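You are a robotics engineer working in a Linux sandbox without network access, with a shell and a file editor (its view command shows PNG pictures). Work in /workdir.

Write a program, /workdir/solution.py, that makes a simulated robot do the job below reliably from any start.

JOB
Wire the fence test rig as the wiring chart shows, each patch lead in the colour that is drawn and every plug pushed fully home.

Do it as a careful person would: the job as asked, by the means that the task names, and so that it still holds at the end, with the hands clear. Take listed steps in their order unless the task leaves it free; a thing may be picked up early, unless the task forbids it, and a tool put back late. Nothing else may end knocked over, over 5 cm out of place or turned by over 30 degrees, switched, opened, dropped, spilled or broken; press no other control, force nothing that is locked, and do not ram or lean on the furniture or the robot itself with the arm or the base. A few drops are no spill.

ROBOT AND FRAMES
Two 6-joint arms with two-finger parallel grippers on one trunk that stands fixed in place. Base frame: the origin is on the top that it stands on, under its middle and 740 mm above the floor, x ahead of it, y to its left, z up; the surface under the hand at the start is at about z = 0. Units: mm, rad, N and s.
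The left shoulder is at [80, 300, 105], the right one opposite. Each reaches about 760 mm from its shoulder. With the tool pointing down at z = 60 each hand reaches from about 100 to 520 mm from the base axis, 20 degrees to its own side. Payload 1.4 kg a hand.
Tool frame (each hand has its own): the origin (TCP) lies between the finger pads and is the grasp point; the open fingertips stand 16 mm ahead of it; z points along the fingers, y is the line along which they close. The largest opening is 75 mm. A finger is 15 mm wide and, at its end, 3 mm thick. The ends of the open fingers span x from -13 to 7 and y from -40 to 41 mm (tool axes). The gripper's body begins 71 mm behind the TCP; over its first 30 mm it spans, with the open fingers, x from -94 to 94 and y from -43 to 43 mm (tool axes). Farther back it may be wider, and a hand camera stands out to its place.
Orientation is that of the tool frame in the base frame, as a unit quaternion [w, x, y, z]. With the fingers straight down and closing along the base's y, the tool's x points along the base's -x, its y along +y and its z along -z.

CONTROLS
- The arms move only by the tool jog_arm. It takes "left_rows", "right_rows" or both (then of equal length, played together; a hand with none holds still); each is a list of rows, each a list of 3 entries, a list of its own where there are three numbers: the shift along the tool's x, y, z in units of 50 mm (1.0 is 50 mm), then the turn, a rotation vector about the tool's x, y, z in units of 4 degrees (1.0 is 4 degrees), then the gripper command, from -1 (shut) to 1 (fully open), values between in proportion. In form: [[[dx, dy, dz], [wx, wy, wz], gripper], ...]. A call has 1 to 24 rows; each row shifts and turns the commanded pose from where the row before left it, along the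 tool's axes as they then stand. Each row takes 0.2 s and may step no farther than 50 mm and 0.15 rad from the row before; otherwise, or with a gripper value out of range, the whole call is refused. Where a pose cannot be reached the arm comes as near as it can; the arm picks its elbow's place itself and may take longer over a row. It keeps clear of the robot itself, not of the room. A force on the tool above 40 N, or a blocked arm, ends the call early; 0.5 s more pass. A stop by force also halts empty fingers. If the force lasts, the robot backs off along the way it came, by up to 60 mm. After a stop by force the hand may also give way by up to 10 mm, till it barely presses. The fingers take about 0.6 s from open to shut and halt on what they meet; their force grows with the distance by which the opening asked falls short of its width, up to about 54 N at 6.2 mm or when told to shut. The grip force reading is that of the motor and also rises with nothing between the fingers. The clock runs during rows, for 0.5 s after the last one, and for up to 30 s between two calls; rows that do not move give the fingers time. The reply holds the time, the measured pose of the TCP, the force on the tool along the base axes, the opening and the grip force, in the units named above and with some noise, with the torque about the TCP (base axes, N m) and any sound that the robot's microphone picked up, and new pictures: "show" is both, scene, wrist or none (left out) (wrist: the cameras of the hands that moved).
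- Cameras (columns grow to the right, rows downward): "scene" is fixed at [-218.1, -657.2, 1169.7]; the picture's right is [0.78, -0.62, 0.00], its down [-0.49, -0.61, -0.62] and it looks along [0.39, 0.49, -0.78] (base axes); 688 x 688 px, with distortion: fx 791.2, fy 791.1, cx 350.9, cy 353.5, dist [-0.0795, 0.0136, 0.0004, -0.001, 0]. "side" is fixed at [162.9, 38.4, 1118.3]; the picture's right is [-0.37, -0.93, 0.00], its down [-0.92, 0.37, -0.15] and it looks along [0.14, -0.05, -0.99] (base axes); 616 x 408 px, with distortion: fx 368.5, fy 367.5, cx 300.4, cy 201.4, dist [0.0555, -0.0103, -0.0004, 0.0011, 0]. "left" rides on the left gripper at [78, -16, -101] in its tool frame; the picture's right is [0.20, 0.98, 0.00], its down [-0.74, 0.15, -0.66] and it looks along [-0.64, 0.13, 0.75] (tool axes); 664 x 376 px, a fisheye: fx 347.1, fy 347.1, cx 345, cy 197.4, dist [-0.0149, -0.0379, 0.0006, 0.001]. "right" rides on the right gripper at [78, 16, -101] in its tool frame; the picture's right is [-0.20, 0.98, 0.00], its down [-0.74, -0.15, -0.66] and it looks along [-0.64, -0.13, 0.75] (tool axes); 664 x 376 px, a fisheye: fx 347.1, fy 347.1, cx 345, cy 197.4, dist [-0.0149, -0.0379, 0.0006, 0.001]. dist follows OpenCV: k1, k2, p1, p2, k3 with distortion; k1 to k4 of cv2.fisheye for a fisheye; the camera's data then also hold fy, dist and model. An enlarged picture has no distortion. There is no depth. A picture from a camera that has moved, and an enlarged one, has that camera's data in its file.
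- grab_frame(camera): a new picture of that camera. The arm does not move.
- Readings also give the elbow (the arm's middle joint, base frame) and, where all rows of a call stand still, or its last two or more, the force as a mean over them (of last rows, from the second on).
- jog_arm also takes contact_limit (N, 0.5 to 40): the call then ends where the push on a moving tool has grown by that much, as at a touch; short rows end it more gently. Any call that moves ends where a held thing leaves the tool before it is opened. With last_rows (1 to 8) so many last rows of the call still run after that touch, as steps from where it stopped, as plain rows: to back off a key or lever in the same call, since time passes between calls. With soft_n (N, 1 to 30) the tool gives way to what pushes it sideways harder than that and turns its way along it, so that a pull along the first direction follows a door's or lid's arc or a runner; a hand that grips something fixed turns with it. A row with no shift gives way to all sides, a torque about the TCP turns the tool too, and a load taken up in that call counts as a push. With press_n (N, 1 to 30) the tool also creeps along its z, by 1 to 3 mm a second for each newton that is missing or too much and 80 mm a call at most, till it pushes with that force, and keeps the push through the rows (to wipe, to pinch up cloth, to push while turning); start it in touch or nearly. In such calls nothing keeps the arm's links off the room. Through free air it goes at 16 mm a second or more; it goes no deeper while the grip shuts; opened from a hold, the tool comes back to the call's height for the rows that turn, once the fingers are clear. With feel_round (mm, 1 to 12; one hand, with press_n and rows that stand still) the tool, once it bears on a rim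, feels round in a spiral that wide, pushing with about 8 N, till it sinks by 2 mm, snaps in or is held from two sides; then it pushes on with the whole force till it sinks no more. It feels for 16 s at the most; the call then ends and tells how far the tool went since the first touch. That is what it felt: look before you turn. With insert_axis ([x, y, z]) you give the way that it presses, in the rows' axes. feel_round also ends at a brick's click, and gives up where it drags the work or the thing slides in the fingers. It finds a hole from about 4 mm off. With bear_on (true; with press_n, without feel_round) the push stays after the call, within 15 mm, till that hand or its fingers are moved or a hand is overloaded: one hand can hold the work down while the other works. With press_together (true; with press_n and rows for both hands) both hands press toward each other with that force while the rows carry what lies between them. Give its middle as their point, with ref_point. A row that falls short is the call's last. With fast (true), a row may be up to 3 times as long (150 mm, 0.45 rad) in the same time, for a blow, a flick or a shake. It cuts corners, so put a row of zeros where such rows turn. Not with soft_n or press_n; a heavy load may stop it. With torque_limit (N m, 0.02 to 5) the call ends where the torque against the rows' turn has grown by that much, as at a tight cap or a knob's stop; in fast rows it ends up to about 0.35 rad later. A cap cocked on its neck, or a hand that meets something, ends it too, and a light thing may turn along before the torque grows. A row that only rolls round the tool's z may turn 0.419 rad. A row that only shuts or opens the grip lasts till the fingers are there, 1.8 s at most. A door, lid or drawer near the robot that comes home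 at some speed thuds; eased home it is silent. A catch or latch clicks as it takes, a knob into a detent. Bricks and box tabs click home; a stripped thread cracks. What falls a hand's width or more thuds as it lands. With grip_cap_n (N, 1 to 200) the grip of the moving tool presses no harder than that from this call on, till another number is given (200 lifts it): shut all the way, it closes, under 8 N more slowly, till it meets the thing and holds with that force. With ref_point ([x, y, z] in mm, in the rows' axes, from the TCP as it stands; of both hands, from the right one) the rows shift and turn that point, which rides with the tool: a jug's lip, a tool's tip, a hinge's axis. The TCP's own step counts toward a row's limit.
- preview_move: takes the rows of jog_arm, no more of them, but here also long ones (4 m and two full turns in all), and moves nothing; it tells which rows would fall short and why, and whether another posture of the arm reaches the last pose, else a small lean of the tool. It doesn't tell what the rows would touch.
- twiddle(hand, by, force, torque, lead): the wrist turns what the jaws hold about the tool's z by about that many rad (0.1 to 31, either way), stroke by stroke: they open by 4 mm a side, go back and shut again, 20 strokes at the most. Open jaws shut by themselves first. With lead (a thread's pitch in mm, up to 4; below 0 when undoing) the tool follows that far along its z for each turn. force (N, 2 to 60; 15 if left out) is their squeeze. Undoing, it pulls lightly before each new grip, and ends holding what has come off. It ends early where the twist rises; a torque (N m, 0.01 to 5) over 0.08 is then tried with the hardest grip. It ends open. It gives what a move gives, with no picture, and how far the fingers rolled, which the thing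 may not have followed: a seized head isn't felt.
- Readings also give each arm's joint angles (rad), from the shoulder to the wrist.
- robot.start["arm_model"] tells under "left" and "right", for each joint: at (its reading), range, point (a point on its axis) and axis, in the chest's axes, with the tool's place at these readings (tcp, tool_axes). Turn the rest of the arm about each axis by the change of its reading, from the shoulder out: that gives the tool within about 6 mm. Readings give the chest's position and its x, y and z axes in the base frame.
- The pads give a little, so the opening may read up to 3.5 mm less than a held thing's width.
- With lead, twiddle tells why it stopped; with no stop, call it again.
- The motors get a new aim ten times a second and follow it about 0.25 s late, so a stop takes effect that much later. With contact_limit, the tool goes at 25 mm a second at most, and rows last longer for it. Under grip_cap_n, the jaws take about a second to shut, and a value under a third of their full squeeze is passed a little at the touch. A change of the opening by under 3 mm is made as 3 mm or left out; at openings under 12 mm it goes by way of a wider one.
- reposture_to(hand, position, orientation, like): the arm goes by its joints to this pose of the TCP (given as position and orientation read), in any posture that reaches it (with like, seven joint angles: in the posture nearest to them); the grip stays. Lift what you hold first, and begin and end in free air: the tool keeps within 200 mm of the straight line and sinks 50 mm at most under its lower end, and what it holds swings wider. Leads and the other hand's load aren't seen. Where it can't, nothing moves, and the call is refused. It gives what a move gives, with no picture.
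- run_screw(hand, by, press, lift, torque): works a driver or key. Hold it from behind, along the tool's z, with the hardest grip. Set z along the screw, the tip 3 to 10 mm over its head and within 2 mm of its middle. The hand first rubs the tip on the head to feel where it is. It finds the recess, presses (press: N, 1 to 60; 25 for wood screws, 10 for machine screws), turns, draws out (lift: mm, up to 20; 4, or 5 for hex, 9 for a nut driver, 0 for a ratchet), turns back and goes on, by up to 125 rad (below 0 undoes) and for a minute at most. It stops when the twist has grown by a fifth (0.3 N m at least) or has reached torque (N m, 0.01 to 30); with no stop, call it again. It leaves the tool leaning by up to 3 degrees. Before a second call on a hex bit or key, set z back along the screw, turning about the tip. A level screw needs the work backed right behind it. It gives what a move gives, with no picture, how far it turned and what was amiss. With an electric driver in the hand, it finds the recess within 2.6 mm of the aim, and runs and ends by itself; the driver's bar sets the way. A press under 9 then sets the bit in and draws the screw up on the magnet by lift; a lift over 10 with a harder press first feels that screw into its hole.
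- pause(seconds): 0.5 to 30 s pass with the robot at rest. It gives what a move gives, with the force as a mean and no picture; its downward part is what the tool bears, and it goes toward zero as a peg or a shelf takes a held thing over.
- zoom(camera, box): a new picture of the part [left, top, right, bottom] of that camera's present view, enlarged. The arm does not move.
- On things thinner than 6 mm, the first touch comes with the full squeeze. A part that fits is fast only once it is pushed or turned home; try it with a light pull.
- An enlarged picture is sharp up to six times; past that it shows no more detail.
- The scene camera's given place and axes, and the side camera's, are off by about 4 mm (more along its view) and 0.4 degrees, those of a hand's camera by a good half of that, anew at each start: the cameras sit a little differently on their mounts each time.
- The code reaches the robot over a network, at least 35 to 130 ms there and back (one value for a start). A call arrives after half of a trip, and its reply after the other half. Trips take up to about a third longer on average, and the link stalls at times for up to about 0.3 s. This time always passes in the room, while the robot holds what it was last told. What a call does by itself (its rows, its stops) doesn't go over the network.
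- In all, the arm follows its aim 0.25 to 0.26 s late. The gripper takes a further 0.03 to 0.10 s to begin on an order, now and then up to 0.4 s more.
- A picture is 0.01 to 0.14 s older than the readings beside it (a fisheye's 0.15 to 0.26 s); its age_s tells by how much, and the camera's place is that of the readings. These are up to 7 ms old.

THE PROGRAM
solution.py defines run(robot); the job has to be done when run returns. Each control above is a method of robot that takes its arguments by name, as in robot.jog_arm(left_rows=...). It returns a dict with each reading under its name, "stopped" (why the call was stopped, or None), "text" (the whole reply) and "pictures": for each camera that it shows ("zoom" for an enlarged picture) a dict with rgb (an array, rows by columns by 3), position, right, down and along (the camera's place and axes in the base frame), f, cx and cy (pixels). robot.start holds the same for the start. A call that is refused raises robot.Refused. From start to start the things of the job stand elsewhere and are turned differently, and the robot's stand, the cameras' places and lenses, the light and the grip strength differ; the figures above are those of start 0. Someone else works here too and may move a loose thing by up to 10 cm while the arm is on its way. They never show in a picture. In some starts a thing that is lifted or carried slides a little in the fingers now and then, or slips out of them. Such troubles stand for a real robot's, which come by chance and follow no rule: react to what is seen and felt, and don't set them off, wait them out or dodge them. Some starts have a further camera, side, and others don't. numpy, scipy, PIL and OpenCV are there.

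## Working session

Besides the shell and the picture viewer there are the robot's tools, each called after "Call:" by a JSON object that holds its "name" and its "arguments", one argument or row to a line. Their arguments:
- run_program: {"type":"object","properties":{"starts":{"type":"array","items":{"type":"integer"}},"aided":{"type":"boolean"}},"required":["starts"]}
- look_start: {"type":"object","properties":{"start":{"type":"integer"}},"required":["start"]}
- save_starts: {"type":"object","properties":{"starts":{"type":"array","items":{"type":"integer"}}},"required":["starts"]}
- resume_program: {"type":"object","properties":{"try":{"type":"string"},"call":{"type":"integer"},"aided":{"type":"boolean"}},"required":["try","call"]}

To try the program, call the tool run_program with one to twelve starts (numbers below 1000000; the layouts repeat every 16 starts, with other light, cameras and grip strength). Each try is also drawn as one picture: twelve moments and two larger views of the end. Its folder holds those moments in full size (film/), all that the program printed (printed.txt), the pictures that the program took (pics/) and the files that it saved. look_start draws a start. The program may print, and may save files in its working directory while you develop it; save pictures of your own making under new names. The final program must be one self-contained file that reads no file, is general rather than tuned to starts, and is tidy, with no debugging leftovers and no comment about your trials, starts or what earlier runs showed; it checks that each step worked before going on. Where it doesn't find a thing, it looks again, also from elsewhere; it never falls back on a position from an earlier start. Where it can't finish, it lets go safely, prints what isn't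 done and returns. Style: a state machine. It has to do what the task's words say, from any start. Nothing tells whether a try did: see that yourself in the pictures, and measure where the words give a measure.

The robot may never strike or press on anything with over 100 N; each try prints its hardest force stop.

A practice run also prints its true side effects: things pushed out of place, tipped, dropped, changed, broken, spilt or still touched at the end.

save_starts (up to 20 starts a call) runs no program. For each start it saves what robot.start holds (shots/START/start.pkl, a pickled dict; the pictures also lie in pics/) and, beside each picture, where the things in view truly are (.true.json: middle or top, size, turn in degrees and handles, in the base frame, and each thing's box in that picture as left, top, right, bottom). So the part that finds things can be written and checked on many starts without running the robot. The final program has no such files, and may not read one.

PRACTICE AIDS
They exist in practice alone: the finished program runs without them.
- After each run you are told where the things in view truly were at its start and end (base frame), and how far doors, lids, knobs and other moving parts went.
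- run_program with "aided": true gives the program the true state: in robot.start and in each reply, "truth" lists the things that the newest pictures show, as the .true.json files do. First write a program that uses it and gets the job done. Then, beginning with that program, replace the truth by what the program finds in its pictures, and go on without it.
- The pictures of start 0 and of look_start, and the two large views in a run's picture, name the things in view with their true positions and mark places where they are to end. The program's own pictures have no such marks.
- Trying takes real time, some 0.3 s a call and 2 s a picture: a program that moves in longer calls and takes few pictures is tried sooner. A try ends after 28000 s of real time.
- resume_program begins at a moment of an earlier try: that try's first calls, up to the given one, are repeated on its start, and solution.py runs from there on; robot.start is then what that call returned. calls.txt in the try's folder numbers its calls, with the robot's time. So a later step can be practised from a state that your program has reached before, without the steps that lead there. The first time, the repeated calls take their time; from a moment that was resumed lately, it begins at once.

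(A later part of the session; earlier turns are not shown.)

```bash
cd /workdir; cat src/m4_fit.py src/m5_arms.py
```

```text
# ---------------------------------------------------------------- a plug seen from close by

def plug_edges(eye, relief=True):
    """Points on the edges that show from an eye point (plug frame): places, directions and weights."""
    def ring(along, radius, count):
        angles = (np.arange(count) + 0.5) * 2 * math.pi / count
        return np.stack([np.full(count, along), radius * np.cos(angles), radius * np.sin(angles)], 1)

    corners = ring(0., PLUG_RADIUS, 8)
    lit = unit(corners + np.roll(corners, 1, 0)) @ eye > REST_HEIGHT  # facet k lies before corner k
    lines = []
    for end in (-BODY_HALF, BODY_HALF):
        rim, end_lit = ring(end, PLUG_RADIUS - 0.1, 8), eye[0] / end > 1
        lines += [(rim[k - 1], rim[k], 4, 1.) for k in range(8) if lit[k] or end_lit]
    lines += [(corners[k] - [BODY_HALF, 0, 0], corners[k] + [BODY_HALF, 0, 0], 6, 1. if lit[k] != lit[k - 7] else 0.6)
              for k in range(8) if lit[k] or lit[k - 7]]
    if relief and eye[0] < -BODY_HALF:
        foot = ring(-BODY_HALF, 4.1, 12)
        lines += [(foot[k - 1], foot[k], 1, 0.8) for k in range(12) if foot[k] @ eye > -1.5 * np.linalg.norm(eye[1:])]
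    places = [a + (b - a) * (k + 0.5) / count for a, b, count, _ in lines for k in range(count)]
    directions = [unit(b - a) for a, b, count, _ in lines for _ in range(count)]
    return np.array(places), np.array(directions), np.array([w for _, _, count, w in lines for _ in range(count)])


def picture_edges(view, scale):
    """Sharp edges' pixels and unit normals, leaving soft shadows out; scale is the picture's pixels per mm."""
    smooth = np.log(blur(view.rgb, max(1., 0.12 * scale)) + 25.)
    dx, dy = cv2.Sobel(smooth, cv2.CV_32F, 1, 0), cv2.Sobel(smooth, cv2.CV_32F, 0, 1)
    strength = np.hypot(dx, dy)
    channel = strength.argmax(-1)[..., None]
    dx, dy = np.take_along_axis(dx, channel, -1)[..., 0], np.take_along_axis(dy, channel, -1)[..., 0]
    gain = 100. / max(np.median(strength.max(-1)), 0.004)
    dx16, dy16 = [np.clip(d * gain, -2e4, 2e4).astype(np.int16) for d in (dx, dy)]
    rows, columns = np.nonzero(cv2.Canny(dx16, dy16, 170, 330, L2gradient=True))
    slopes = np.stack([dx, dy], -1)
    slopes, broad = slopes[rows, columns], blur(slopes, 0.5 * scale)[rows, columns]
    sharp = (slopes ** 2).sum(1) > 1.8 * (slopes * broad).sum(1)
    return np.stack([columns, rows], 1)[sharp].astype(float), unit(slopes[sharp])


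def fit_plug(view, guess, spread, tries=120):
    """Fits the plug's shape to an enlarged picture.

    `spread` is the doubt about the guess, in its own axes: three shifts, then three turns.
    The result's score is the share of its edges that the picture bears out; those seen end on prove nothing.
    """
    scale = view.focal[0] / np.linalg.norm(guess.position - view.origin)
    places, directions, weights = plug_edges((view.origin - guess.position) @ guess.axes)
    pixels = view.pixels(guess.position + places @ guess.axes.T)
    shown = sample(view.hidden_by_hand(0.).astype(np.float32), pixels, 1.) < 0.5
    edges, normals = picture_edges(view, scale)
    if shown.sum() < 25 or len(edges) < 50:
        return Plug(guess.colour, guess.position, guess.axes, 0.)
    places, directions, weights = places[shown], directions[shown], weights[shown] / weights[shown].sum()

    def keys(at, normal):
        x, y = normal[..., 0], normal[..., 1]
        return np.concatenate([at / scale, 1.6 * np.stack([x * x - y * y, 2 * x * y], -1)], -1)

    tree, spread = cKDTree(keys(edges, normals)), np.asarray(spread, float)
    to_camera, offset = view.axes.T @ guess.axes, (guess.position - view.origin) @ view.axes
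    poses = np.random.default_rng(0).normal(size=(tries, 6)) * spread * np.linspace(0., 1.3, tries)[:, None]
    for reach in (2.5, 2., 1.5, 1.2, 0.9, 0.7, 0.5, 0.4, 0.3, 0.25, 0.25, 0.25):
        turns = Rotation.from_rotvec(poses[:, 3:]).as_matrix().transpose(0, 2, 1)
        arms = places @ turns
        local = (arms + poses[:, None, :3]) @ to_camera.T + offset
        flat = local[..., :2] / local[..., 2:]
        along = directions @ turns @ to_camera.T
        run = along[..., :2] - flat * along[..., 2:]
        normal, length = unit(run)[..., ::-1] * [1., -1.], np.minimum(np.linalg.norm(run, axis=-1) / 0.2, 1.)
        at = flat * view.focal + view.centre
        distance, nearest = tree.query(keys(at, normal), distance_upper_bound=2 * reach + 0.8)
        residual = ((at - edges[np.minimum(nearest, len(edges) - 1)]) * normal).sum(-1) / scale
        support = np.where(np.isfinite(distance), np.exp(-0.5 * (residual / reach) ** 2), 0.) * weights * length
        slope = np.concatenate([normal, -(normal * flat).sum(-1, keepdims=True)], -1) @ to_camera
        slope = slope * view.focal[0] / scale / local[..., 2:]
        jac = np.concatenate([slope, np.cross(arms, slope)], -1)
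        weighted = (jac * support[..., None]).transpose(0, 2, 1) * 30. / reach ** 2
        merit = support.sum(1) - 0.008 * ((poses / spread) ** 2).sum(1)
        poses = poses - np.linalg.solve(weighted @ jac + np.diag(spread ** -2.),
                                        weighted @ residual[..., None] + (poses / spread ** 2)[..., None])[..., 0]
    best = merit.argmax()
    return Plug(guess.colour, guess.position + guess.axes @ poses[best, :3], guess.axes @ turn(poses[best, 3:]),
                float(support[best].sum()))


def fit_held(view, guess):
    """Fits a plug in the fingers, where it may have slid or tipped."""
    fits = [fit_plug(view, guess, (3., 1., 3., 0.2, 0.12, 0.025))]
    for angle in np.arange(-0.75, 0.76, 0.25) if fits[0].score < 0.78 else []:
        tipped = Plug(guess.colour, guess.position, turn(view.tool[:, 1] * angle) @ guess.axes)
        rough = fit_plug(view, tipped, (9., 1.5, 5., 0.2, 0.12, 0.04), 200)
        fits.append(fit_plug(view, rough, (2., 1., 2., 0.2, 0.06, 0.02), 24))
    return max(fits, key=lambda plug: plug.score)


def search_plug(view, guess, cell=0.7, reach=24):
    """Fits a plug that may lie well off the guess: turned, reversed or tipped up on a cable.

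    The shape is first tried in many poses, each at all shifts in the picture of up to `reach` cells of `cell` mm.
    """
    scale = view.focal[0] / np.linalg.norm(guess.position - view.origin)
    (edges, normals), step, border = picture_edges(view, scale), scale * cell, 2 * reach + 1
    colour = cv2.resize(own_colour(view, guess.colour), None, fx=1 / step, fy=1 / step, interpolation=cv2.INTER_AREA)
    maps, angles = [], np.arctan2(normals[:, 1], normals[:, 0])
    for k in range(12):  # nearness to the edges of each direction
        blank = np.ones(colour.shape, np.uint8)
        columns, rows = np.minimum(edges[np.abs(wrap(2 * angles - k * math.pi / 6)) < 0.55] // step,
                                   np.array(colour.shape[::-1]) - 1).astype(int).T
        blank[rows, columns] = 0
        maps.append(np.exp(-0.5 * (cv2.distanceTransform(blank, cv2.DIST_L2, 3) * cell / 0.9) ** 2))
    maps = np.pad(maps + [colour], ((0, 0), (border, border), (border, border)))
    windows = np.lib.stride_tricks.sliding_window_view(maps, (border, border), (1, 2))
    core, trials = box_corners((-11, -6, 0, 6, 11), (-4, 4), (-4, 4)), []
    shifts = box_corners(*[np.arange(-reach, reach + 1) * cell] * 2)[:, ::-1] @ view.axes[:, :2].T
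    for yaw, pitch, roll, size in itertools.product(np.arange(-0.84, 0.85, 0.14), np.arange(-0.7, 0.71, 0.14),
                                                    (0., 0.39), (0.86, 0.93, 1., 1.07, 1.14)):
        axes = turn(UP * (guess.heading + yaw)) @ turn([0., pitch, 0.]) @ turn([roll, 0., 0.])
        position = view.origin + (guess.position - view.origin) * size
        places, directions, weights = plug_edges((view.origin - position) @ axes, False)
        at, ahead = [view.pixels(position + points @ axes.T) for points in (np.vstack([places, core]), places + directions)]
        way = ahead - at[:len(places)]
        layers = np.r_[np.round(np.arctan2(way[:, 0], -way[:, 1]) * 12 / math.pi) % 12, [12] * len(core)]
        columns, rows = np.clip(np.nan_to_num(at) // step + reach + 1, 0, np.array(windows.shape[2:0:-1]) - 1).astype(int).T
        length = np.minimum(np.nan_to_num(np.linalg.norm(way, axis=1)) / scale / 0.2, 1.)
        weights = np.r_[weights * length / weights.sum(), [0.5 / len(core)] * len(core)]
        merits = weights @ windows[np.nan_to_num(layers).astype(int), rows, columns].reshape(len(weights), -1)
        middles = position + shifts * size
        merits -= unlikeliness(guess, middles, axes)
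        trials.append((merits.max(), Plug(guess.colour, middles[merits.argmax()], axes)))
    fits = [fit_plug(view, facing(view, plug), (3., 1., 1., 0.2, 0.06, 0.06), 24)
            for _, plug in sorted(trials, key=lambda trial: -trial[0])[:10]]
    return max(fits, key=lambda plug: plug.score - unlikeliness(guess, plug.position, plug.axes))


def unlikeliness(guess, middle, axes):
    """What speaks against a lying plug's pose: its way from the guess, and an end that floats or is sunk."""
    lowest = middle[..., 2] - BODY_HALF * abs(axes[2, 0]) - REST_HEIGHT
    return (0.05 * (((middle - guess.position)[..., :2] / 14.) ** 2).sum(-1)
            + 0.05 * (np.minimum(lowest + 2., 0.) / 3.) ** 2 + 0.05 * (np.maximum(lowest, 0.) / 12.) ** 2)


def own_colour(view, colour):
    """How much each pixel of a close view has that colour of lead, from 0 to 1."""
    share = likeness(view.rgb / np.percentile(view.rgb.min(-1), 80))[colour]
    return np.where(view.hidden_by_hand(0.), 0., share).astype(np.float32)


def facing(view, plug):
    """The plug, reversed if the end that is nearer to the camera shows otherwise: bare pin or coloured cable."""
    near = np.sign((view.origin - plug.position) @ plug.axes[:, 0])
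    points = plug.position + box_corners(near * np.arange(17., 22., 0.5), (-0.8, 0., 0.8), (0.,)) @ plug.axes.T
    cable = sample(own_colour(view, plug.colour), view.pixels(points), 0.5).mean() > 0.7
    return plug if cable == (near < 0) else Plug(plug.colour, plug.position, plug.axes * [-1, -1, 1], plug.score)


def crossed(view, plug):
    """Whether a cable of another colour lies over the plug's back."""
    pixels = view.pixels(plug.position + box_corners(np.arange(-12, 13, 1), (-2, 0, 2), (0,)) @ plug.axes.T + 6 * UP)
    others = [sample(own_colour(view, colour), pixels) for colour in COLOURS if colour != plug.colour]
    return (np.max(others, 0) > 0.6).mean() > 0.15


def shows_colour(view, plug):
    """Whether the picture has the plug's colour where its body is."""
    rgb = sample(view.rgb, view.pixels(plug.position + box_corners(np.arange(-10, 11, 2), (-3, 0, 3), (0, 3))))
    tints = {colour: np.median(tint) for colour, tint in colour_maps(rgb).items()}
    if max(tints.values()) > 0.3:
        return max(tints, key=tints.get) == plug.colour
    return plug.colour == 'black' and np.median(rgb) < 0.8 * np.percentile(view.rgb.min(-1), 85)


def socket_shift(view, rig, names, plug):
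    """How far these sockets' rims show from where they are expected, behind a held plug."""
    corners = view.pixels(plug.position + box_corners((-BODY_HALF, BODY_HALF), (-7, 7), (-7, 7)) @ plug.axes.T)
    hidden = view.hidden_by_hand(0.).astype(np.uint8)
    cv2.fillConvexPoly(hidden, cv2.convexHull(np.nan_to_num(corners).astype(np.int32)), 1)
    shift = np.zeros(2)
    for reach, tolerance in ((3.5, 0.5), (1., 0.25)):
        spokes, offsets = map(np.concatenate, zip(*[rim_points(view, rig, name, shift, reach, hidden) for name in names]))
        if len(offsets) < 14:
            return 0 * UP
        change, inliers = fit_rim(spokes, offsets, tolerance, False)
        shift = shift + change[:2]
    firm = np.linalg.eigvalsh(spokes[inliers].T @ spokes[inliers])[0] > 1.5
    return rig.axes @ np.r_[0., shift] if firm and inliers.sum() >= 14 else 0 * UP


def protrusion(view, rig, name, plug):
    """How far a plug, seen from above, stands proud of the upper arc of its socket's white outline."""
    angles, steps = np.linspace(0., math.pi, 25), np.arange(-6., 6., 0.2)
    middles = box_corners(steps, steps) + [-SOCKETS[name][0], SOCKET_HEIGHT]
    spokes, white = np.stack([np.cos(angles), np.sin(angles)], 1), np.log(blur(view.rgb.min(-1), 1.) + 20.)
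    inner, outer = [sample(white, face_pixels(view, rig, middles[:, None] + spokes * (DISC_RADIUS + way)))
                    for way in (-0.35, 0.35)]
    height = middles[np.tanh((outer - inner) / 0.3).sum(1).argmax(), 1]
    eye, front = rig.to_rig(view.origin), rig.to_rig(plug.at(BODY_HALF))
    return -(eye + (front - eye) * (height - eye[2]) / (front[2] - eye[2]))[0]


# ---------------------------------------------------------------- moving the arms

WIDE_OPEN = 75.


class Blocked(Exception):
    """A move was stopped."""


class NoWay(Blocked):
    """There is no clear way for a move."""


class Arm:
    """One arm, steered by its joints so that sag, friction and a wanted push can be allowed for."""
    FRICTION = np.array([4., 11., 7., 10., 8., 6.]) / 1000  # how far each joint trails its aim
    STIFFNESS = np.array([80., 80., 80., 11.5, 11.5, 11.5]) * 1000  # N mm / rad
    SWING = np.array([5., 5., -6., 8., 7., 8.]) / 1000

    def __init__(self, cell, hand):
        self.cell, self.hand, self.chain = cell, hand, cell.calibration.chains[hand]
        self.side = 1 if hand == 'left' else -1
        self.aim, self.friction, self.lean = self.joints, self.FRICTION.copy(), np.zeros(6)
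        self.opening, self.held, self.parked = WIDE_OPEN, None, False

    @property
    def joints(self):
        return read_joints(self.cell.reply, self.hand, self.chain)

    @property
    def pose(self):
        return self.cell.calibration.tool_pose(self.hand, self.joints)

    @property
    def width(self):
        return self.cell.reply[self.hand + '_gripper_width']

    def joints_for(self, position, rot):
        return self.cell.calibration.joints_for(self.hand, position, rot, self.joints)[0]

    def play(self, steps):
        """Plays rows of (shift, turn). Returns whether they ran to their end."""
        grip, self.parked = 2 * self.opening / WIDE_OPEN - 1, False
        rows = [[(shift / 50).tolist(), (np.degrees(spin) / 4).tolist(), grip] for shift, spin in steps]
        for first in range(0, len(rows), 24):
            reply = self.cell.note(self.cell.robot.jog_arm(**{self.hand + '_rows': rows[first:first + 24]}))
            if reply['stopped'] or 'out of reach' in reply['text'] and np.any(steps):
                self.aim = self.joints
                return False
        return True

    def send(self, commands):
        """Aims the joints at these angles, one set a row."""
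        steps = []
        for command in commands:
            (position, rot), (start, now) = self.chain.pose(command), self.chain.pose(self.aim)
            spin = turn_vector(now.T @ rot)
            count = math.ceil(max(np.linalg.norm(position - start) / 49., np.linalg.norm(spin) / 0.147, 0.5))
            steps += [((position - start) / count @ now @ turn(spin * k / count), spin / count) for k in range(count)]
            self.aim = command
        return self.play(steps)

    def push_offset(self, q, force):
        """What to add to the joints' aim for the held plug's pin to push that hard into the rig."""
        jac = self.chain.jacobian(q, self.held.at(PIN_END))[:3]
        return jac.T @ (self.cell.calibration.rig.axes[:, 0] - 0.08 * UP) * force / self.STIFFNESS

    def glide(self, path, forces=None):
        """Runs through joint positions, one a row, leading each joint by its friction."""
        last, commands = self.joints, []
        for k, q in enumerate(path):
            self.lean, last = np.clip(self.lean + (q - last) / 0.0003, -1, 1), q
            push = 0. if forces is None else self.push_offset(q, forces[k])
            commands.append(q + self.friction * self.lean + push)
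        for _ in range(3):  # where the robot will not take a pose on the way, it goes on from a little farther
            if self.send(commands):
                return
            nearest = int(np.linalg.norm(np.array(commands) - self.aim, axis=1).argmin())
            commands = commands[nearest + 3:]
            if self.cell.reply['stopped'] or not commands:
                break
        raise Blocked('the %s arm was stopped' % self.hand)

    def slide(self, position, rot, rows, rest=1):
        """A short move to a pose of the tool."""
        start, goal = self.joints, self.joints_for(position, rot)
        self.glide([start + (goal - start) * min(1., (k + 1) / rows) for k in range(rows + rest)])

    def settle(self, position, rot):
        """Comes to a pose from both sides, which tells the sag and the friction there."""
        goal, misses = self.joints_for(position, rot), []
        for swing in (self.SWING, -self.SWING):
            self.glide([goal + swing * share for share in (0.6, 1., 0.6, 0.25, 0., 0.)])
            misses.append(self.joints - goal)
        self.aim = self.aim + (misses[0] + misses[1]) / 2
        self.friction = np.clip(self.friction + 0.7 * (misses[0] - misses[1]) / 2 * np.sign(self.SWING),
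                                0.4 * self.FRICTION, 1.8 * self.FRICTION)

    def grip(self, opening):
        """Moves the fingers alone. False if that was stopped."""
        self.opening = opening
        return self.play([(0 * UP, 0 * UP)] * 2)


class Cell:
    """The robot with what is known of its surroundings: clear poses, clear ways and pictures."""
    DETOURS = [(74., 0.), (74., 90.), (110., 120.), (140., 170.), (170., 220.)]  # least height, distance from the rig

    def __init__(self, robot):
        self.robot, self.reply, self.heard, self.pops = robot, robot.start, '', 0
        self.calibration, self.filled = Calibration(robot.start), []
        self.arms = {hand: Arm(self, hand) for hand in HANDS}
        self.clouds, self.rests = {}, {}
        for hand, arm in self.arms.items():
            spot = arm.chain.points[0] * [1, 1, 0] + 215 * level(0.75 * arm.side) + 135 * UP
            self.rests[hand] = arm.chain.solve(spot, tool_axes(0.75 * arm.side, 0.1), arm.chain.home)[0]

    def note(self, reply):
        sound = str(reply.get('heard') or '')
        self.reply, self.heard, self.pops = reply, self.heard + sound, self.pops + ('pop' in sound)
        return reply

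    def clearance(self, hand, q, opening, held=None):
        """The hand's least distance from the rig, the robot and (the fingers aside) the bench."""
        if round(opening) not in self.clouds:
            self.clouds[round(opening)] = hand_cloud(round(opening))
        cloud, (tcp, tool) = self.clouds[round(opening)], self.calibration.tool_pose(hand, q)
        if held is not None:
            cloud = np.vstack([cloud, held.at(PIN_END), held.at(BODY_HALF)])
        points, other = tcp + cloud @ tool.T, HANDS[1 - HANDS.index(hand)]
        gaps, own = [points[cloud[:, 2] < -40, 2].min()], arm_capsules(self.calibration, hand, q)
        fixed = POLE + arm_capsules(self.calibration, other, self.rests[other])
        for a, b, radius in fixed + own[:2]:
            if segment_gap(tcp, tcp, a, b) < 230 + radius:
                gaps.append(segment_gap(points, points, a, b).min() - radius)
        gaps += [np.linalg.norm(np.maximum(np.abs(points - chain.points[0] * [1, 1, 0]) - FOOT, 0.), axis=1).min()
                 for chain in self.calibration.chains.values()]
        gaps += [segment_gap(a, b, *POLE[1][:2]) - radius - POLE[1][2] for a, b, radius in own[2:4]]
        if self.calibration.rig is not None:
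            local, blocks = self.calibration.rig.to_rig(points), obstacles(self.filled)
            blocks = blocks[((blocks[:, 0] < local.max(0) + 60) & (blocks[:, 1] > local.min(0) - 60)).all(1)]
            gaps += [np.linalg.norm(np.maximum(np.maximum(low - local, local - high), 0), axis=1).min()
                     for low, high in blocks]
        return min(gaps)

    def reach(self, hand, position, rot, opening, clear):
        """Joint readings for a pose that is within reach and that clear; or None."""
        chain = self.calibration.chains[hand]
        guess, offset = chain.home.copy(), position - 120 * rot[:, 2] - chain.points[0]
        guess[0] = math.atan2(offset[1], offset[0]) * chain.axes[0, 2]
        q, margin = self.calibration.joints_for(hand, position, rot, guess)
        return q if margin > 0.06 and self.clearance(hand, q, opening) >= clear else None

    def follow(self, hand, q, position, rot, clear):
        """Joint readings a small step on from q, for the next pose of a hand that holds a plug; or None."""
        after, margin = self.calibration.joints_for(hand, position, rot, q)
        smooth = margin > 0.05 and np.abs(after - q).max() < 0.4
        return after if smooth and self.clearance(hand, after, 14.) >= clear else None

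    def _near(self, hand, position, like):
        """Joints that bring the tool to a position, or near it, turned as it is at `like`."""
        limits = self.calibration.chains[hand].limits
        q, margin = self.calibration.joints_for(hand, position, self.calibration.tool_pose(hand, like)[1], like)
        return np.clip(like if margin == -1. else q, limits[:, 0] + 0.04, limits[:, 1] - 0.04)

    def _leg(self, hand, start, goal, pace, bow):
        """Joint positions along a line, eased in and out; it bows from straight (0) to round the shoulder (1)."""
        (a, first), (b, second) = self.calibration.tool_pose(hand, start), self.calibration.tool_pose(hand, goal)
        turning = max(np.linalg.norm(turn_vector(first.T @ second)), np.abs(goal - start).max())
        count = math.ceil(1.4 * max(np.linalg.norm(b - a) / pace, turning / 0.14) - 0.05)
        path = []
        for k in range(1, count):
            share = k / count - 0.4 * math.sin(2 * math.pi * k / count) / (2 * math.pi)
            like, straight = start + (goal - start) * share, a + (b - a) * share
            bulge = (self.calibration.tool_pose(hand, like)[0] - straight) * [bow, bow, 0.]
            path.append(self._near(hand, straight + bulge, like))
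        return path + [goal] * (count > 0)

    def _way(self, arm, goal, height, distance, bow):
        """A path that rises to a height and keeps a distance from the rig before it crosses over."""
        rig, vias = self.calibration.rig, []
        for q in (arm.joints, goal):
            raised = np.maximum(self.calibration.tool_pose(arm.hand, q)[0], [-1e4, -1e4, height])
            back = 0 * UP if rig is None else rig.axes[:, 0] * max(0., rig.to_rig(raised)[0] + distance)
            vias.append([q, self._near(arm.hand, raised, q), self._near(arm.hand, raised - back, q)])
        stops, pace = vias[0] + vias[1][::-1], 45. if arm.held is None else 32.
        return [q for a, b in zip(stops, stops[1:]) for q in self._leg(arm.hand, a, b, pace, bow)] + [goal] * 2

    def travel(self, arm, goal, opening=None):
        """Takes an arm to joint readings by a clear way, after the other one has made room."""
        other = self.arms[HANDS[1 - HANDS.index(arm.hand)]]
        if not other.parked:
            self.park(other)
        self._go(arm, goal, arm.opening if opening is None else opening)

    def park(self, arm):
        self._go(arm, self.rests[arm.hand], arm.opening)
        arm.parked = True

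    def _go(self, arm, goal, opening):
        span = max(opening, arm.width)

        def rate(q):
            return self.calibration.tool_pose(arm.hand, q)[0], self.clearance(arm.hand, q, span, arm.held)

        ends, ways = [rate(arm.joints), rate(goal)], []
        for (height, distance), bow in itertools.product(self.DETOURS, (0., 0.8)):
            path = self._way(arm, goal, height, distance, bow)
            checks = [rate(q) for q in path + [(a + b) / 2 for a, b in zip(path, path[1:])]]
            spare = min(clear - min([14.] + [room + 0.2 * np.linalg.norm(place - end) for end, room in ends])
                        for place, clear in checks)
            ways.append((spare - 0.3 * len(ways), min(clear for _, clear in checks), path))
            if spare > -2.:
                break
        _, least, path = max(ways, key=lambda way: way[0])
        if least < min([0.] + [room for _, room in ends]) - 1.:
            raise NoWay('no clear way for the %s arm' % arm.hand)
        arm.opening = opening
        arm.glide(path)
        if np.abs(arm.joints - goal).max() > 0.014:
            arm.aim = arm.aim + arm.joints - goal

    def imagine(self, hand, q, opening):
        """The view that a hand's camera would have at these joint readings; its pixels are not to be used."""
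        return self.calibration.place(View(self.robot.start['pictures'][hand], hand, {**self.rests, hand: q}, opening))

    def look(self, arm, points=None):
        """A picture from the arm's camera, enlarged to these points if any."""
        if points is None:
            picture = self.robot.grab_frame(camera=arm.hand)['pictures'][arm.hand]
        else:
            whole = self.imagine(arm.hand, arm.joints, arm.width)
            size = whole.size
            pixels = np.clip(np.where(np.isnan(whole.pixels(points)), size / 2, whole.pixels(points)), 0, size)
            half = np.clip(np.ptp(pixels, axis=0).max() / 2, 56., size[1] / 2)
            middle = np.clip((pixels.min(0) + pixels.max(0)) / 2, half, size - half)
            picture = self.robot.zoom(camera=arm.hand, box=np.r_[middle - half, middle + half].tolist())['pictures']['zoom']
        postures = {hand: each.joints for hand, each in self.arms.items()}
        return self.calibration.place(View(picture, arm.hand, postures, arm.width))
```

```bash
cd /workdir; cat src/m6_leads.py; sed -n 1,240p src/m7_plan.py
```

```text
# ---------------------------------------------------------------- pairing the plugs

@dataclasses.dataclass(eq=False)
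class Lead:
    """Each end is a loose Plug or a socket's name; the cable turns anticlockwise from the first to the second."""
    colour: str
    ends: list
    path: np.ndarray = None

    @property
    def loose(self):
        return [k for k, end in enumerate(self.ends) if isinstance(end, Plug)]

    @property
    def outline(self):
        """Points along the cable and the loose plugs."""
        parts = [self.ends[k].around(np.arange(-RELIEF_END, PIN_END + 1, 5), (-3, 3)) for k in self.loose]
        if self.path is None:
            return np.vstack(parts + [self.ends[k].around(np.arange(-150, -25, 5), (0,)) for k in self.loose])
        return np.vstack(parts + [np.c_[self.path, np.zeros(len(self.path))]])


HALF_LOOP = np.array([  # half of a lead at rest, from its pin's tip on; measured from between the two plugs
    (28., 25.), (0., 25.), (-25., 26.), (-55., 28.), (-85., 31.), (-115., 34.), (-145., 32.), (-170., 22.), (-183., 7.)])
LOOP = np.c_[np.vstack([HALF_LOOP, HALF_LOOP[::-1] * [1, -1]]), np.full(2 * len(HALF_LOOP), REST_HEIGHT)]


def resting(colour, middle, heading):
    """A lead that lies as its cable wants to: a U with the plugs side by side."""
    axes = turn(UP * heading)
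    points = middle * [1, 1, 0] + LOOP @ axes.T
    return Lead(colour, [Plug(colour, points[k], axes) for k in (1, -2)], points[2:-2, :2])


def end_point(rig, end):
    """Where the cable leaves a loose plug, or the plug in a socket."""
    return end.at(-RELIEF_END) if isinstance(end, Plug) else rig.socket(end) - 35 * rig.axes[:, 0]


def pairings(bench, colour, plugs, known, all_seen):
    """Ways to join two ends by a cable, as (cost, Lead): by tracing it, as they were joined before, or by default."""
    rig, options = bench.calibration.rig, []
    begun = [(wire[:2], wire[k]) for wire in CHART for k in (0, 1)
             if wire[2] == colour and wire[k] in bench.filled and wire[1 - k] not in bench.filled]

    def as_before(ends):
        moved = [sum(((a.position - b.position) ** 2).sum() for a, b in zip(ends, lead.ends) if isinstance(a, Plug))
                 for lead in known if all(isinstance(b, Plug) if isinstance(a, Plug) else a == b for a, b in zip(ends, lead.ends))]
        return 6. + min(moved, default=1e5) / 15. ** 2

    for index, plug in enumerate(plugs):
        others = plugs[index + 1:]
        goals = [(end_point(rig, other), other.heading, 1.) for other in others]
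        goals += [(end_point(rig, name) + 12 * rig.axes[:, 0], rig.heading, 4.) for _, name in begun]
        traces = bench.trace(colour, end_point(rig, plug), plug.heading + math.pi, goals) if goals else []
        for other, trace in zip(others, traces):
            cost, path = trace or (99., None)
            if cost < 40:
                steps = np.diff(path, axis=0)
                clockwise = wrap(np.diff(np.arctan2(steps[:, 1], steps[:, 0]))).sum() < 0
            else:
                clockwise, path = (other.position - plug.position) @ (plug.axes + other.axes)[:, 1] > 0, None
            ends = [other, plug] if clockwise else [plug, other]
            last_pair = 19. if all_seen and len(plugs) == 2 and not begun else 99.
            options.append((min(cost, last_pair, as_before(ends), as_before(ends[::-1])), Lead(colour, ends, path)))
        for (names, name), trace in zip(begun, traces[len(others):]):
            cost, path = trace or (99., None)
            within = np.linalg.norm(end_point(rig, plug) - end_point(rig, name)) < CABLE_LENGTH + 10
            ends = [each if each == name else plug for each in names]
            options.append((min(cost, as_before(ends), 18. + cost / 50 if within and all_seen else 99.),
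                            Lead(colour, ends, path if cost < 40 else None)))
    return options


def find_leads(bench, colour, known):
    """The leads of one colour that still have a loose end."""
    wires = [wire for wire in CHART if wire[2] == colour]
    missing = sum(name not in bench.filled for wire in wires for name in wire[:2])
    untouched = sum(not set(wire) & set(bench.filled) for wire in wires)
    plugs = sorted(bench.plugs(colour), key=lambda plug: -plug.score)[:missing + 2] if missing else []
    options = pairings(bench, colour, plugs, [lead for lead in known if lead.colour == colour], len(plugs) == missing)
    options = [(22. - cost - 10 * sum(max(0., 1.1 - lead.ends[k].score) for k in lead.loose), lead)
               for cost, lead in options]

    def best(rest, room):
        if not rest:
            return 0., []
        gain, lead = rest[0]
        left = room - (len(lead.loose) == 2)
        more, leads = best([option for option in rest[1:] if not set(option[1].ends) & set(lead.ends)], left)
        return max((gain + more if left >= 0 else -1., [lead] + leads), best(rest[1:], room), key=lambda way: way[0])

    return best([option for option in options if option[0] > 0], untouched)[1]


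# ---------------------------------------------------------------- poses and ways for a hand with a plug

PLUGGING_TILT = math.radians(40.)  # of the fingers, so that the hand stays clear of the boxes
HANGING_TILT, HANGING_HEIGHT = math.radians(100.), 460.  # of a hand from which a whole lead hangs
PICK_OPENING, DROP_OPENING, HOVER = 27., 40., 27.
SEATED = 15.  # depth of the pin in a socket
LONGEST_SPAN = 262.  # between a lead's plugs; beyond it one drags the other


@dataclasses.dataclass(frozen=True)
class Grip:
    """How a lying plug is taken: the fingers lean toward its pin or, if backward, toward its cable."""
    hand: str
    tilt: float = PLUGGING_TILT
    backward: bool = False

    def heading(self, plug):
        return plug.heading + math.pi * self.backward

    def pose(self, plug, lift=0.8):
        """Tool pose round the plug, with the fingertips that far above its underside."""
        rot = tool_axes(self.heading(plug), self.tilt)
        position = plug.position - level(self.heading(plug)) * (3. + 8. * self.tilt / PLUGGING_TILT)
        position[2] += lift - REST_HEIGHT - (rot @ FINGERTIP)[2]
        return position, rot


GRIPS = [Grip(hand, tilt, backward) for backward in (False, True) for tilt in (PLUGGING_TILT, 0.35, 0.) for hand in HANDS]


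@dataclasses.dataclass
class Move:
    """Takes one end of a lead to a socket, or to a spot on the bench.

    With a flight, the whole lead is hoisted by that end and laid down again as `landing`.
    With a piece, it is that piece of its cable that is drawn to the spot.
    """
    lead: Lead
    end: int
    grip: Grip
    socket: str = None
    spot: Plug = None
    flight: list = None
    landing: Lead = None
    piece: Plug = None

    @property
    def plug(self):
        return self.lead.ends[self.end]


def holding_pose(held, position, heading):
    """Tool pose that holds a plug level, with its middle at a position."""
    pin = held.axes[:, 0]
    up = unit(np.cross(pin, [0., 1., 0.]))
    up *= -np.sign(up[2])
    rot = turn(UP * heading) @ np.array([pin, np.cross(up, pin), up])
    return position - rot @ held.position, rot


def plugging_pose(held, rig, hole, offset):
    """Tool pose with the held pin's tip at an offset (rig axes) from a hole."""
    return holding_pose(held, hole + rig.axes @ (np.array(offset, float) - [PIN_END, 0., 0.]), rig.heading)


def unfolding(grip, lead, end, top, swing):
    """Places of the hand as it opens a lead's U like a book and then draws it up over the point `top`."""
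    start, flat = grip.pose(lead.ends[end])[0], np.array([1., 1., 0.])
    outline = lead.outline
    fold = (outline[np.linalg.norm(outline - start, axis=1).argmax()] - start) * flat * swing
    return [start + 22 * UP, start + 0.16 * fold + 85 * UP, start + 0.45 * fold + 165 * UP,
            0.8 * (start + 0.72 * fold) * flat + 0.2 * top * flat + 240 * UP,
            0.4 * (start + 0.9 * fold) * flat + 0.6 * top * flat + 340 * UP,
            top * flat + 410 * UP, top * flat + HANGING_HEIGHT * UP]


def flight(cell, grip, places, heading):
    """Joint positions, one a row, through these places from the bench upward; None if there is no room.

    The hand starts with that heading; as it rises it turns away from its shoulder and tips the plug up.
    """
    shoulder, path = cell.calibration.chains[grip.hand].points[0], []
    q = cell.reach(grip.hand, places[0], tool_axes(heading, grip.tilt), 14., 0.)
    for place in eased(places, 30.) if q is not None else []:
        outward = math.atan2(place[1] - shoulder[1], place[0] - shoulder[0])
        rot = tool_axes(heading + np.interp(place[2], (60., 300.), (0., wrap(outward - heading))),
                        np.interp(place[2], (40., 380.), (grip.tilt, HANGING_TILT)))
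        q = cell.follow(grip.hand, q, place, rot, min(15., place[2] / 8 - 2.))
        if q is None:
            return None
        path.append(q)
    return path or None


def eased(places, pace):
    """Points along a line through these places, with the steps growing to that pace and shrinking again."""
    lengths = np.r_[0., np.cumsum(np.linalg.norm(np.diff(places, axis=0), axis=1))]
    shares = np.linspace(0., 1., math.ceil(1.7 * lengths[-1] / pace) + 4)
    shares = shares - 0.8 * np.sin(2 * math.pi * shares) / (2 * math.pi)
    return np.stack([np.interp(shares * lengths[-1], lengths, column) for column in np.transpose(places)], 1)


def arch(rig, wire):
    """Roughly where the cable of a finished wire will lie."""
    left, right = SOCKETS[wire[0]][0], SOCKETS[wire[1]][0]
    angles = np.linspace(0., math.pi, 41)
    across = (left + right) / 2 - (right - left) / 2 * np.cos(angles)
    depth = np.interp(right - left, (79., 147., 222.), (188., 170., 142.))
    return rig.to_base(np.stack([-depth * np.abs(np.sin(angles)) ** 0.6, -across, 0 * across], 1))


# ---------------------------------------------------------------- choosing the next move

def cramp(gap):
    """The cost of laying a lead that close to something, counted in moves."""
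    return (np.maximum(55. - gap, 0.) / 22.) ** 3


class Planner:
    """Chooses the next move, so that no cable is ever laid over a loose lead or lifted by one.

    A lead is wired only when it lies on top, near its sockets, and nothing else lies where its cable
    will sweep. Leads that are in the way are first hoisted and laid aside, the topmost first.
    """
    PATIENCE = 7  # leads laid aside in a row before the rules are waived

    def __init__(self, cell, bench, visibility):
        self.cell, self.bench, self.visibility = cell, bench, visibility
        self.setbacks, self.laid, self.graspable = [], [], {}

    @property
    def rig(self):
        return self.cell.calibration.rig

    def troubles(self, plug):
        """How often an attempt on the plug that lies here has failed."""
        return sum(np.linalg.norm(place - plug.position) < 18 for place in self.setbacks)

    @property
    def finished(self):
        return [wire for wire in CHART if set(wire[:2]) <= set(self.cell.filled)]

    def snag(self, points):
        """The cost of a plug that comes to lie at these points, if that is on or under a finished wire."""
        cables = np.vstack([arch(self.rig, wire) for wire in self.finished] + [np.full(3, 1e4)])
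        return 3. * np.exp(-(cKDTree(cables[:, :2]).query(points[..., :2])[0] / 30.) ** 2)

    def hemming(self, wire):
        """The cost of the open wires that will have finished ones before both their sockets, once this one is done."""
        done, cost = self.finished + [wire], 0.
        for other in [other for other in CHART if other not in done]:
            before = [{each for each in done if SOCKETS[each[0]][0] < SOCKETS[name][0] < SOCKETS[each[1]][0]}
                      for name in other[:2]]
            cost += 0.8 if before[0] & before[1] else 4. * all(before)
        return cost

    def assign(self, leads):
        """The wire for each lead: the one it has begun, else the least way from where it lies."""
        wires = {}
        for colour in COLOURS:
            free = [wire for wire in CHART if wire[2] == colour and not set(wire) & set(self.cell.filled)]
            fresh = [lead for lead in leads if lead.colour == colour and len(lead.loose) == 2]
            wires.update(zip(fresh, min(itertools.permutations(free, len(fresh)), key=lambda order: sum(
                abs(self.rig.along(end.position) - SOCKETS[name][0]) ** 1.3
                for lead, wire in zip(fresh, order) for end, name in zip(lead.ends, wire)))))
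        for lead in leads:
            if len(lead.loose) == 1:
                wires[lead] = next(wire for wire in CHART if lead.ends[1 - lead.loose[0]] in wire)
        return wires

    def hindrance(self, plug):
        """The cost of what lies across a plug or where the fingers have to go, and of earlier failures."""
        sides = [self.bench.clutter(plug.around(np.arange(-22, 19, 2), (side * 14, side * 16))) for side in (-1, 1)]
        top = plug.around(np.arange(-12, 11, 1), (-1.5, 0, 1.5))
        across = max(self.bench.value(colour, top).reshape(-1, 3).mean(1).max()
                     for colour in COLOURS if colour != plug.colour)
        return (2. * np.clip(2 * across - 0.7, 0, 1) + 0.5 * min(side.max() for side in sides) ** 2
                + 0.5 * sum(side.mean() for side in sides) + 0.7 * self.troubles(plug))

    def covers(self, lead, leads):
        """Where other cables lie over this lead: {that lead, or None for a wired one: points}."""
        found, newest = {}, any(np.linalg.norm(lead.outline - place, axis=1).min() < 12 for place in self.laid)
        if lead.path is not None:
            points = np.linspace(lead.path[:-1], lead.path[1:], 5, endpoint=False).reshape(-1, 2)
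            own = self.bench.value(lead.colour, points)
            for colour in COLOURS:
                hidden = points[self.bench.value(colour, points) > np.maximum(own + 0.15, 0.5)]
                for other in [other for other in leads if other.colour == colour and other is not lead]:
                    tree = cKDTree(other.outline[:, :2])
                    if colour == lead.colour:
                        found[other] = points[tree.query(points)[0] < 3.]
                    else:
                        near = tree.query(hidden)[0] < 9.
                        found[other], hidden = hidden[near], hidden[~near]
                if len(hidden) > 1 and not newest and any(SOCKETS[name][1] == colour for name in self.cell.filled):
                    found[None] = hidden
        return {other: points for other, points in found.items() if len(points)}

    # -------- what the hands can do

    def can_grasp(self, grip, plug):
        key = (grip, len(self.cell.filled), *np.round(np.r_[plug.position, 100 * plug.heading]))
        if key not in self.graspable:
            position, rot = grip.pose(plug)
            self.graspable[key] = all(self.cell.reach(grip.hand, position + UP * rise, rot, PICK_OPENING, 3.) is not None
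                                      for rise in (0., HOVER))
        return self.graspable[key]

    def plugging(self, lead, end, socket):
        """The move that takes this end straight to a socket, or None."""
        plug, hole = lead.ends[end], self.rig.socket(socket)
        for grip in map(Grip, HANDS if plug.position[1] + hole[1] > 0 else HANDS[::-1]):
            held = plug.into(*grip.pose(plug))
            if self.can_grasp(grip, plug) and all(
                    self.cell.reach(grip.hand, *plugging_pose(held, self.rig, hole, (depth, 0, 0)), 14., 1.) is not None
                    for depth in (-12., SEATED)):
                return Move(lead, end, grip, socket)
        return None

    def aftermath(self, lead, end, wire):
        """The lead with that end plugged in, its other plug turned by the cable; None if it lies unfit for that."""
        way, rig, socket = 2 * end - 1, self.rig, wire[end]
        plug, other = lead.ends[end], lead.ends[1 - end]
        outward = way * (SOCKETS[socket][0] - rig.along(plug.position))
        depths = [-rig.to_rig(each.position)[0] for each in (plug, other)]
        if (outward < -35 or way * (rig.along(plug.position) - rig.along(other.position)) < 12
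                or way * (SOCKETS[socket][0] - rig.along(other.at(-RELIEF_END))) < 22
                or np.linalg.norm(end_point(rig, socket) - end_point(rig, other)) > LONGEST_SPAN
                or max(abs(wrap(each.heading - rig.heading)) for each in lead.ends) > 1.2):
            return None
        shove = np.clip(0.4 * (depths[0] - 50) - 0.22 * outward, 0., min(47., max(depths[1] - 45., 0.)))
        position = other.position + rig.axes @ [0.85 * shove, way * shove, 0.]
        heading = rig.heading + way * np.clip(0.005 * outward + 0.006 * (depths[0] - 45), 0., 1.2)
        if rig.to_rig(position)[0] > -75 and any(abs(SOCKETS[name][0] - rig.along(position)) < 50 for name in self.cell.filled):
            return None
        return Lead(lead.colour, [socket, Plug(lead.colour, position, turn(UP * heading))][::-way])

    def first_plugging(self, lead, end, wire):
```

```bash
cd /workdir; sed -n 241,480p src/m7_plan.py
```

```text
        """The move that begins a wire with that end, if the other end can follow; or None."""
        after = self.aftermath(lead, end, wire)
        self.cell.filled.append(wire[end])
        second = after and self.plugging(after, 1 - end, wire[1 - end])
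        self.cell.filled.pop()
        return second and self.plugging(lead, end, wire[end])

    def spots(self, along, heading):
        """Places on the bench for a single plug, the clear ones near that distance along the rig first."""
        spots = []
        for depth, shift in itertools.product(range(55, 220, 12), range(-72, 73, 12)):
            spot = Plug('', self.rig.to_base([-depth, -along - shift, REST_HEIGHT]), turn(UP * heading))
            near = self.bench.clutter(spot.around(np.arange(-24, 31, 2), np.arange(-14, 15, 2))).mean()
            wide = self.bench.clutter(spot.around(np.arange(-45, 41, 3), np.arange(-27, 28, 3))).mean()
            before = min([99.] + [abs(along + shift - SOCKETS[name][0]) for name in self.cell.filled])
            spots.append((300 * near + 100 * wide + 0.15 * abs(shift) + 0.05 * abs(depth - 110)
                          + 30 * (before < 30 and depth < 110) + 20 * self.troubles(spot), spot))
        costs = [cost for cost, _ in spots] + 13 * self.snag(np.array([spot.position for _, spot in spots]))
        return [spots[k][1] for k in np.argsort(costs)]

    def shifting(self, lead, end, socket):
        """The move that lays a begun lead's loose plug before its socket, turned as the cable wants; or None."""
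        grips = [grip for grip in GRIPS if self.can_grasp(grip, lead.ends[end])]
        heading = self.rig.heading + 0.0035 * (SOCKETS[lead.ends[1 - end]][0] - SOCKETS[socket][0])
        for spot in self.spots(SOCKETS[socket][0], heading)[:60] if grips else []:
            for grip in grips:
                if self.can_grasp(grip, spot) and self.plugging(Lead(lead.colour, [spot]), 0, socket):
                    return Move(lead, end, grip, spot=spot)
        return None

    def tugging(self, lead, end):
        """The move that draws a plug that cannot be gripped back by its cable, or None."""
        plug, path = lead.ends[end], np.zeros((0, 2)) if lead.path is None else lead.path
        path = path[::-1] if len(path) and np.linalg.norm(path[0] - end_point(self.rig, plug)[:2]) > 15 else path
        for grip, k in itertools.product(GRIPS, range(7, min(30, len(path) - 1), 2)):
            ahead = path[k - 1] - path[k + 1]
            piece = Plug(lead.colour, np.r_[path[k], REST_HEIGHT], turn(UP * math.atan2(ahead[1], ahead[0])))
            spot = Plug(lead.colour, piece.at(-35.) - 30 * self.rig.axes[:, 0], piece.axes)
            if (self.bench.clutter(piece.around(np.arange(-14, 11, 2), (-13, -10, -7, 7, 10, 13))).max() < 0.5
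                    and not self.troubles(piece) and self.can_grasp(grip, piece) and self.can_grasp(grip, spot)):
                return Move(lead, end, grip, spot=spot, piece=piece)
        return None

    def hoists(self, lead, covers):
        """Ways to hoist a lead, the best first: (end, grip, flight up, place at the top)."""
        pinned = np.vstack(list(covers.values())).mean(0) if covers else None

        def cost(choice):
            end, grip = choice
            plug = lead.ends[end]
            near = 0. if pinned is None else -np.linalg.norm(plug.position[:2] - pinned) / 300
            return self.hindrance(plug) + near + 3 * (grip.tilt < PLUGGING_TILT) + 6 * grip.backward

        for end, grip in sorted(itertools.product(lead.loose, GRIPS), key=cost):
            top = self.clear_of_boxes(lead.ends[1 - end].at(-40.) if pinned is None else np.r_[pinned, 0.])
            for swing in (1., 0.6, 0.2) if self.can_grasp(grip, lead.ends[end]) else ():
                places = unfolding(grip, lead, end, top * swing + (1 - swing) * self.clear_of_boxes(lead.ends[1 - end].position), swing)
                up = flight(self.cell, grip, places, grip.heading(lead.ends[end]))
                if up:
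                    yield end, grip, up, places[-1]
                    break

    def clear_of_boxes(self, point, depth=110., beside=-110.):
        """The point, drawn back to that distance from the rig unless it lies beside the row of boxes."""
        if min(self.rig.along(point), SOCKETS['METER EARTH'][0] - self.rig.along(point)) < beside:
            return point
        return point - self.rig.axes[:, 0] * max(0., self.rig.to_rig(point)[0] + depth)

    def relaying(self, lead, hoist, landing):
        """The move that hoists a lead in that way and lays it down as `landing`, or None."""
        (end, grip, up, top), spot = hoist, landing.ends[hoist[0]]
        if not (self.can_grasp(grip, spot) and all(
                any(self.can_grasp(Grip(hand), plug) for hand in HANDS) for plug in landing.ends)):
            return None
        for swing in (1., 0.6, 0.2):
            places = unfolding(grip, landing, end, landing.ends[1 - end].at(39. * swing - 12.), swing)
            down = flight(self.cell, grip, places, grip.heading(spot))
            if down:
                corners = [self.clear_of_boxes(place, 110., -1e4) for place in (top, places[-1])]
                across = self.carrying(grip, up[-1], [top] + corners + [places[-1]])
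                return across and Move(lead, end, grip, spot=spot, flight=up + across + down[::-1], landing=landing)
        return None

    def carrying(self, grip, q, places):
        """Joint positions that carry a hanging lead through these places, or None."""
        shoulder, path = self.cell.calibration.chains[grip.hand].points[0], []
        for place in eased(places, 36.):
            rot = tool_axes(math.atan2(place[1] - shoulder[1], place[0] - shoulder[0]), HANGING_TILT)
            q = self.cell.follow(grip.hand, q, place, rot, 15.)
            if q is None:
                return None
            path.append(q)
        return path

    # -------- where a whole lead can be laid

    def sites(self, depths, alongs, headings):
        """Sites for a resting lead, with their outlines and the cost of fixed things and wired cables nearby."""
        grid = box_corners(depths, alongs, headings)
        middles, headings = self.rig.to_base(grid * [-1, -1, 0]), grid[:, 2] + self.rig.heading
        outlines = middles[:, None] + LOOP @ Rotation.from_rotvec(headings[:, None] * UP).inv().as_matrix()
        local, plugs = self.rig.to_rig(outlines)[..., :2], LOOP[:, 0] > -30
        gaps = [np.minimum(local - BENCH[0], BENCH[1] - local).min(-1) - 25 * plugs,
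                outlines[..., 0] - (Bench.FAR - Bench.SHAPE[0]) + 15.]
        gaps += [np.linalg.norm(np.maximum(np.maximum(low[:2] - local, local - high[:2]), 0), axis=-1) - 15 * plugs
                 for low, high in obstacles(self.cell.filled)]
        gaps += [np.linalg.norm(outlines[..., :2] - foot[:2], axis=-1) - 25 - 70 * plugs
                 for foot in [0 * UP] + [chain.points[0] for chain in self.cell.calibration.chains.values()]]
        costs = cramp(np.min(gaps, axis=(0, 2))) + 0.25 * grid[:, 2] ** 2
        ends = outlines[:, [1, -2]]
        seen = sample(self.visibility, (Bench.cell(ends) + 0.5) / Bench.COARSE - 0.5)
        costs += (0.7 * self.snag(ends) + 15. * np.maximum(0.4 - seen, 0.)).sum(1)
        return middles, headings, outlines, costs

    def laying_aside(self, lead, wires, covers, reserved):
        """The move that lays a lead out of everything's way and outside the reserved shape, or None."""
        middles, headings, outlines, costs = self.sites(
            np.arange(-170., 331., 20.), np.arange(-180., 861., 20.), (-1.35, -0.9, -0.45, 0., 0.45, 0.9, 1.35))
        costs += cramp(beyond(outlines, reserved).min(1) + 5.)
        for other, wire in wires.items():
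            if other is not lead:
                costs += cramp(cKDTree(other.outline[:, :2]).query(outlines[..., :2])[0].min(1))
                costs += np.clip(2. - beyond(outlines, arch(self.rig, wire)).min(1) / 30., 0., 1.)
        aside = np.linalg.norm(middles - self.berth(wires[lead]), axis=1)
        costs += np.clip(aside / 100. - 0.6, 0., 0.8) + aside / 1500.
        costs += 4. * (np.linalg.norm(middles - lead.ends[0].position / 2 - lead.ends[1].position / 2, axis=1) < 40)
        hoists = list(itertools.islice(self.hoists(lead, covers), 3))
        if not hoists:
            return self.tugging(lead, 0) or self.tugging(lead, 1)
        for index in np.argsort(costs)[:400]:
            for hoist in hoists if costs[index] < 9. else []:
                move = self.relaying(lead, hoist, resting(lead.colour, middles[index], headings[index]))
                if move:
                    return move
        return None

    def berth(self, wire):
        """The best place for the plugs of a lead that is to be that wire."""
        return self.rig.to_base([-145., -(SOCKETS[wire[0]][0] + SOCKETS[wire[1]][0]) / 2, 0.])

    # -------- the choice

    def sweep(self, lead, end, wire):
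        """Points round all that a lead's cable passes over as it is wired, that end first."""
        bulge = SOCKETS[wire[end]][0] + 32 * (2 * end - 1)
        return np.vstack([arch(self.rig, wire), lead.outline, self.rig.to_base([[-80, -bulge, 0], [-170, -bulge, 0]])])

    def in_way(self, lead, end, wire, landed, others):
        """Which of the other leads lie where this one will land or sweep, or under its finished cable."""
        points = np.vstack([other.outline for other in others] + [np.zeros((0, 3))])
        owners = [other for other in others for _ in other.outline]
        under, near = beyond(points, arch(self.rig, wire)), beyond(points, lead.outline)
        if len(lead.loose) == 1:
            return {owners[k] for k in np.flatnonzero(under < 4)}
        swept = (beyond(points, self.sweep(lead, end, wire)) < 8) & ((under < 45) | (near > 12))
        return {owners[k] for k in np.flatnonzero((under < 18) | swept | landed & (near < 30))}

    def layouts(self, lead, wire):
        """Places near its sockets to which a lead could be moved: [(cost, how it would lie)]."""
        berth = self.berth(wire)
        middles, headings, _, costs = self.sites(
            np.arange(86., 255., 24.), self.rig.along(berth) + np.arange(-125., 126., 25.), (-0.4, 0., 0.4))
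        costs += 0.3 + 0.2 * len(self.laid) + np.linalg.norm(middles - berth, axis=1) / 250.
        costs += sum(0.4 * (np.linalg.norm((middles - place)[:, :2], axis=1) < 50) for place in self.laid)
        return [(costs[k], resting(lead.colour, middles[k], headings[k])) for k in np.flatnonzero(costs < costs.min() + 3.5)]

    def plans(self, wires, covers):
        """Ways to finish one more wire, the cheapest first: (lead, wire, how it lies then, first end, leads to move)."""
        fresh = [lead for lead in wires if len(lead.loose) == 2]
        options = [(0., lead, wire, lead) for lead, wire in wires.items() if lead not in fresh]
        for lead in fresh:
            options += [(cost, lead, wires[lead], layout) for cost, layout in self.layouts(lead, wires[lead])]
            options += [(0.3 * (wire != wires[lead]), lead, wire, lead) for wire in CHART if None not in covers[lead]
                        and wire[2] == lead.colour and not set(wire) & set(self.cell.filled)]
        plans = []
        for (cost, lead, wire, layout), end in itertools.product(options, (0, 1)):
            after = self.aftermath(layout, end, wire) if lead in fresh else None
            if after is not None:
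                last = after.ends[1 - end]
                cost += self.hemming(wire) + self.snag(np.array([last.position, last.at(18.)])).max()
                cost += np.linalg.norm(end_point(self.rig, wire[end]) - end_point(self.rig, last)) / 2000
            elif lead.loose != [end]:
                continue
            movers = self.in_way(layout, end, wire, layout is not lead, [each for each in fresh if each is not lead])
            for _ in fresh:
                movers |= {top for each in movers | {lead} for top in covers[each] if top in fresh}
            if layout is not lead:
                plans.append((cost + len(movers | {lead}), lead, wire, layout, end, movers | {lead}))
            elif lead not in movers:
                cost += self.hindrance(lead.ends[end]) + (0.5 * self.hindrance(lead.ends[1 - end]) if lead in fresh else -20.)
                plans.append((cost + len(movers), lead, wire, layout, end, movers))
        return [plan[1:] for plan in sorted(plans, key=lambda plan: plan[0])]

    def wiring(self, lead, end, wire):
        """The move that wires this end of a lead as it lies, or makes a begun lead's last plug fit for it."""
        if len(lead.loose) == 2:
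            return self.first_plugging(lead, end, wire)
        socket = next(name for name in wire[:2] if name not in self.cell.filled)
        if self.troubles(lead.ends[end]) > 2:
            return self.tugging(lead, end) or self.shifting(lead, end, socket)
        return self.plugging(lead, end, socket) or self.shifting(lead, end, socket) or self.tugging(lead, end)

    def by_plan(self, wires, covers):
        """The first move of the best plan that can be carried out, or None."""
        hoists, stuck = {}, set()
        for lead, wire, layout, end, movers in self.plans(wires, covers):
            wiring = None if movers & stuck else self.wiring(layout, end, wire)
            if not wiring:
                continue
            if not movers:
                return wiring
            if movers == {lead}:
                if lead not in hoists:
                    hoists[lead] = list(itertools.islice(self.hoists(lead, covers[lead]), 3))
                for move in filter(None, (self.relaying(lead, hoist, layout) for hoist in hoists[lead])):
                    return move
                if any(self.can_grasp(grip, layout.ends[k]) for k, grip, _, _ in hoists[lead]):
                    continue
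            mover = min(movers, key=lambda each: (sum(map(len, covers[each].values())), each is lead))
            move = self.laying_aside(mover, wires, covers[mover], self.sweep(layout, end, wire))
            if move:
                return move
            stuck.add(mover)
        return None

    def by_force(self, wires, covers):
        """Any move that wires a lead as it lies, whatever is in its way; or None."""
        leads = sorted(wires, key=lambda lead: (len(lead.loose), len(covers[lead])))
        return next(filter(None, (self.wiring(lead, end, wires[lead]) for lead in leads for end in lead.loose)), None)

    def choose(self, leads):
        """The best next move, or None."""
        wires, self.graspable = self.assign(leads), {}
        covers = {lead: self.covers(lead, leads) for lead in leads}
        first, second = (self.by_plan, self.by_force)[::1 if len(self.laid) < self.PATIENCE else -1]
        return first(wires, covers) or second(wires, covers)
```

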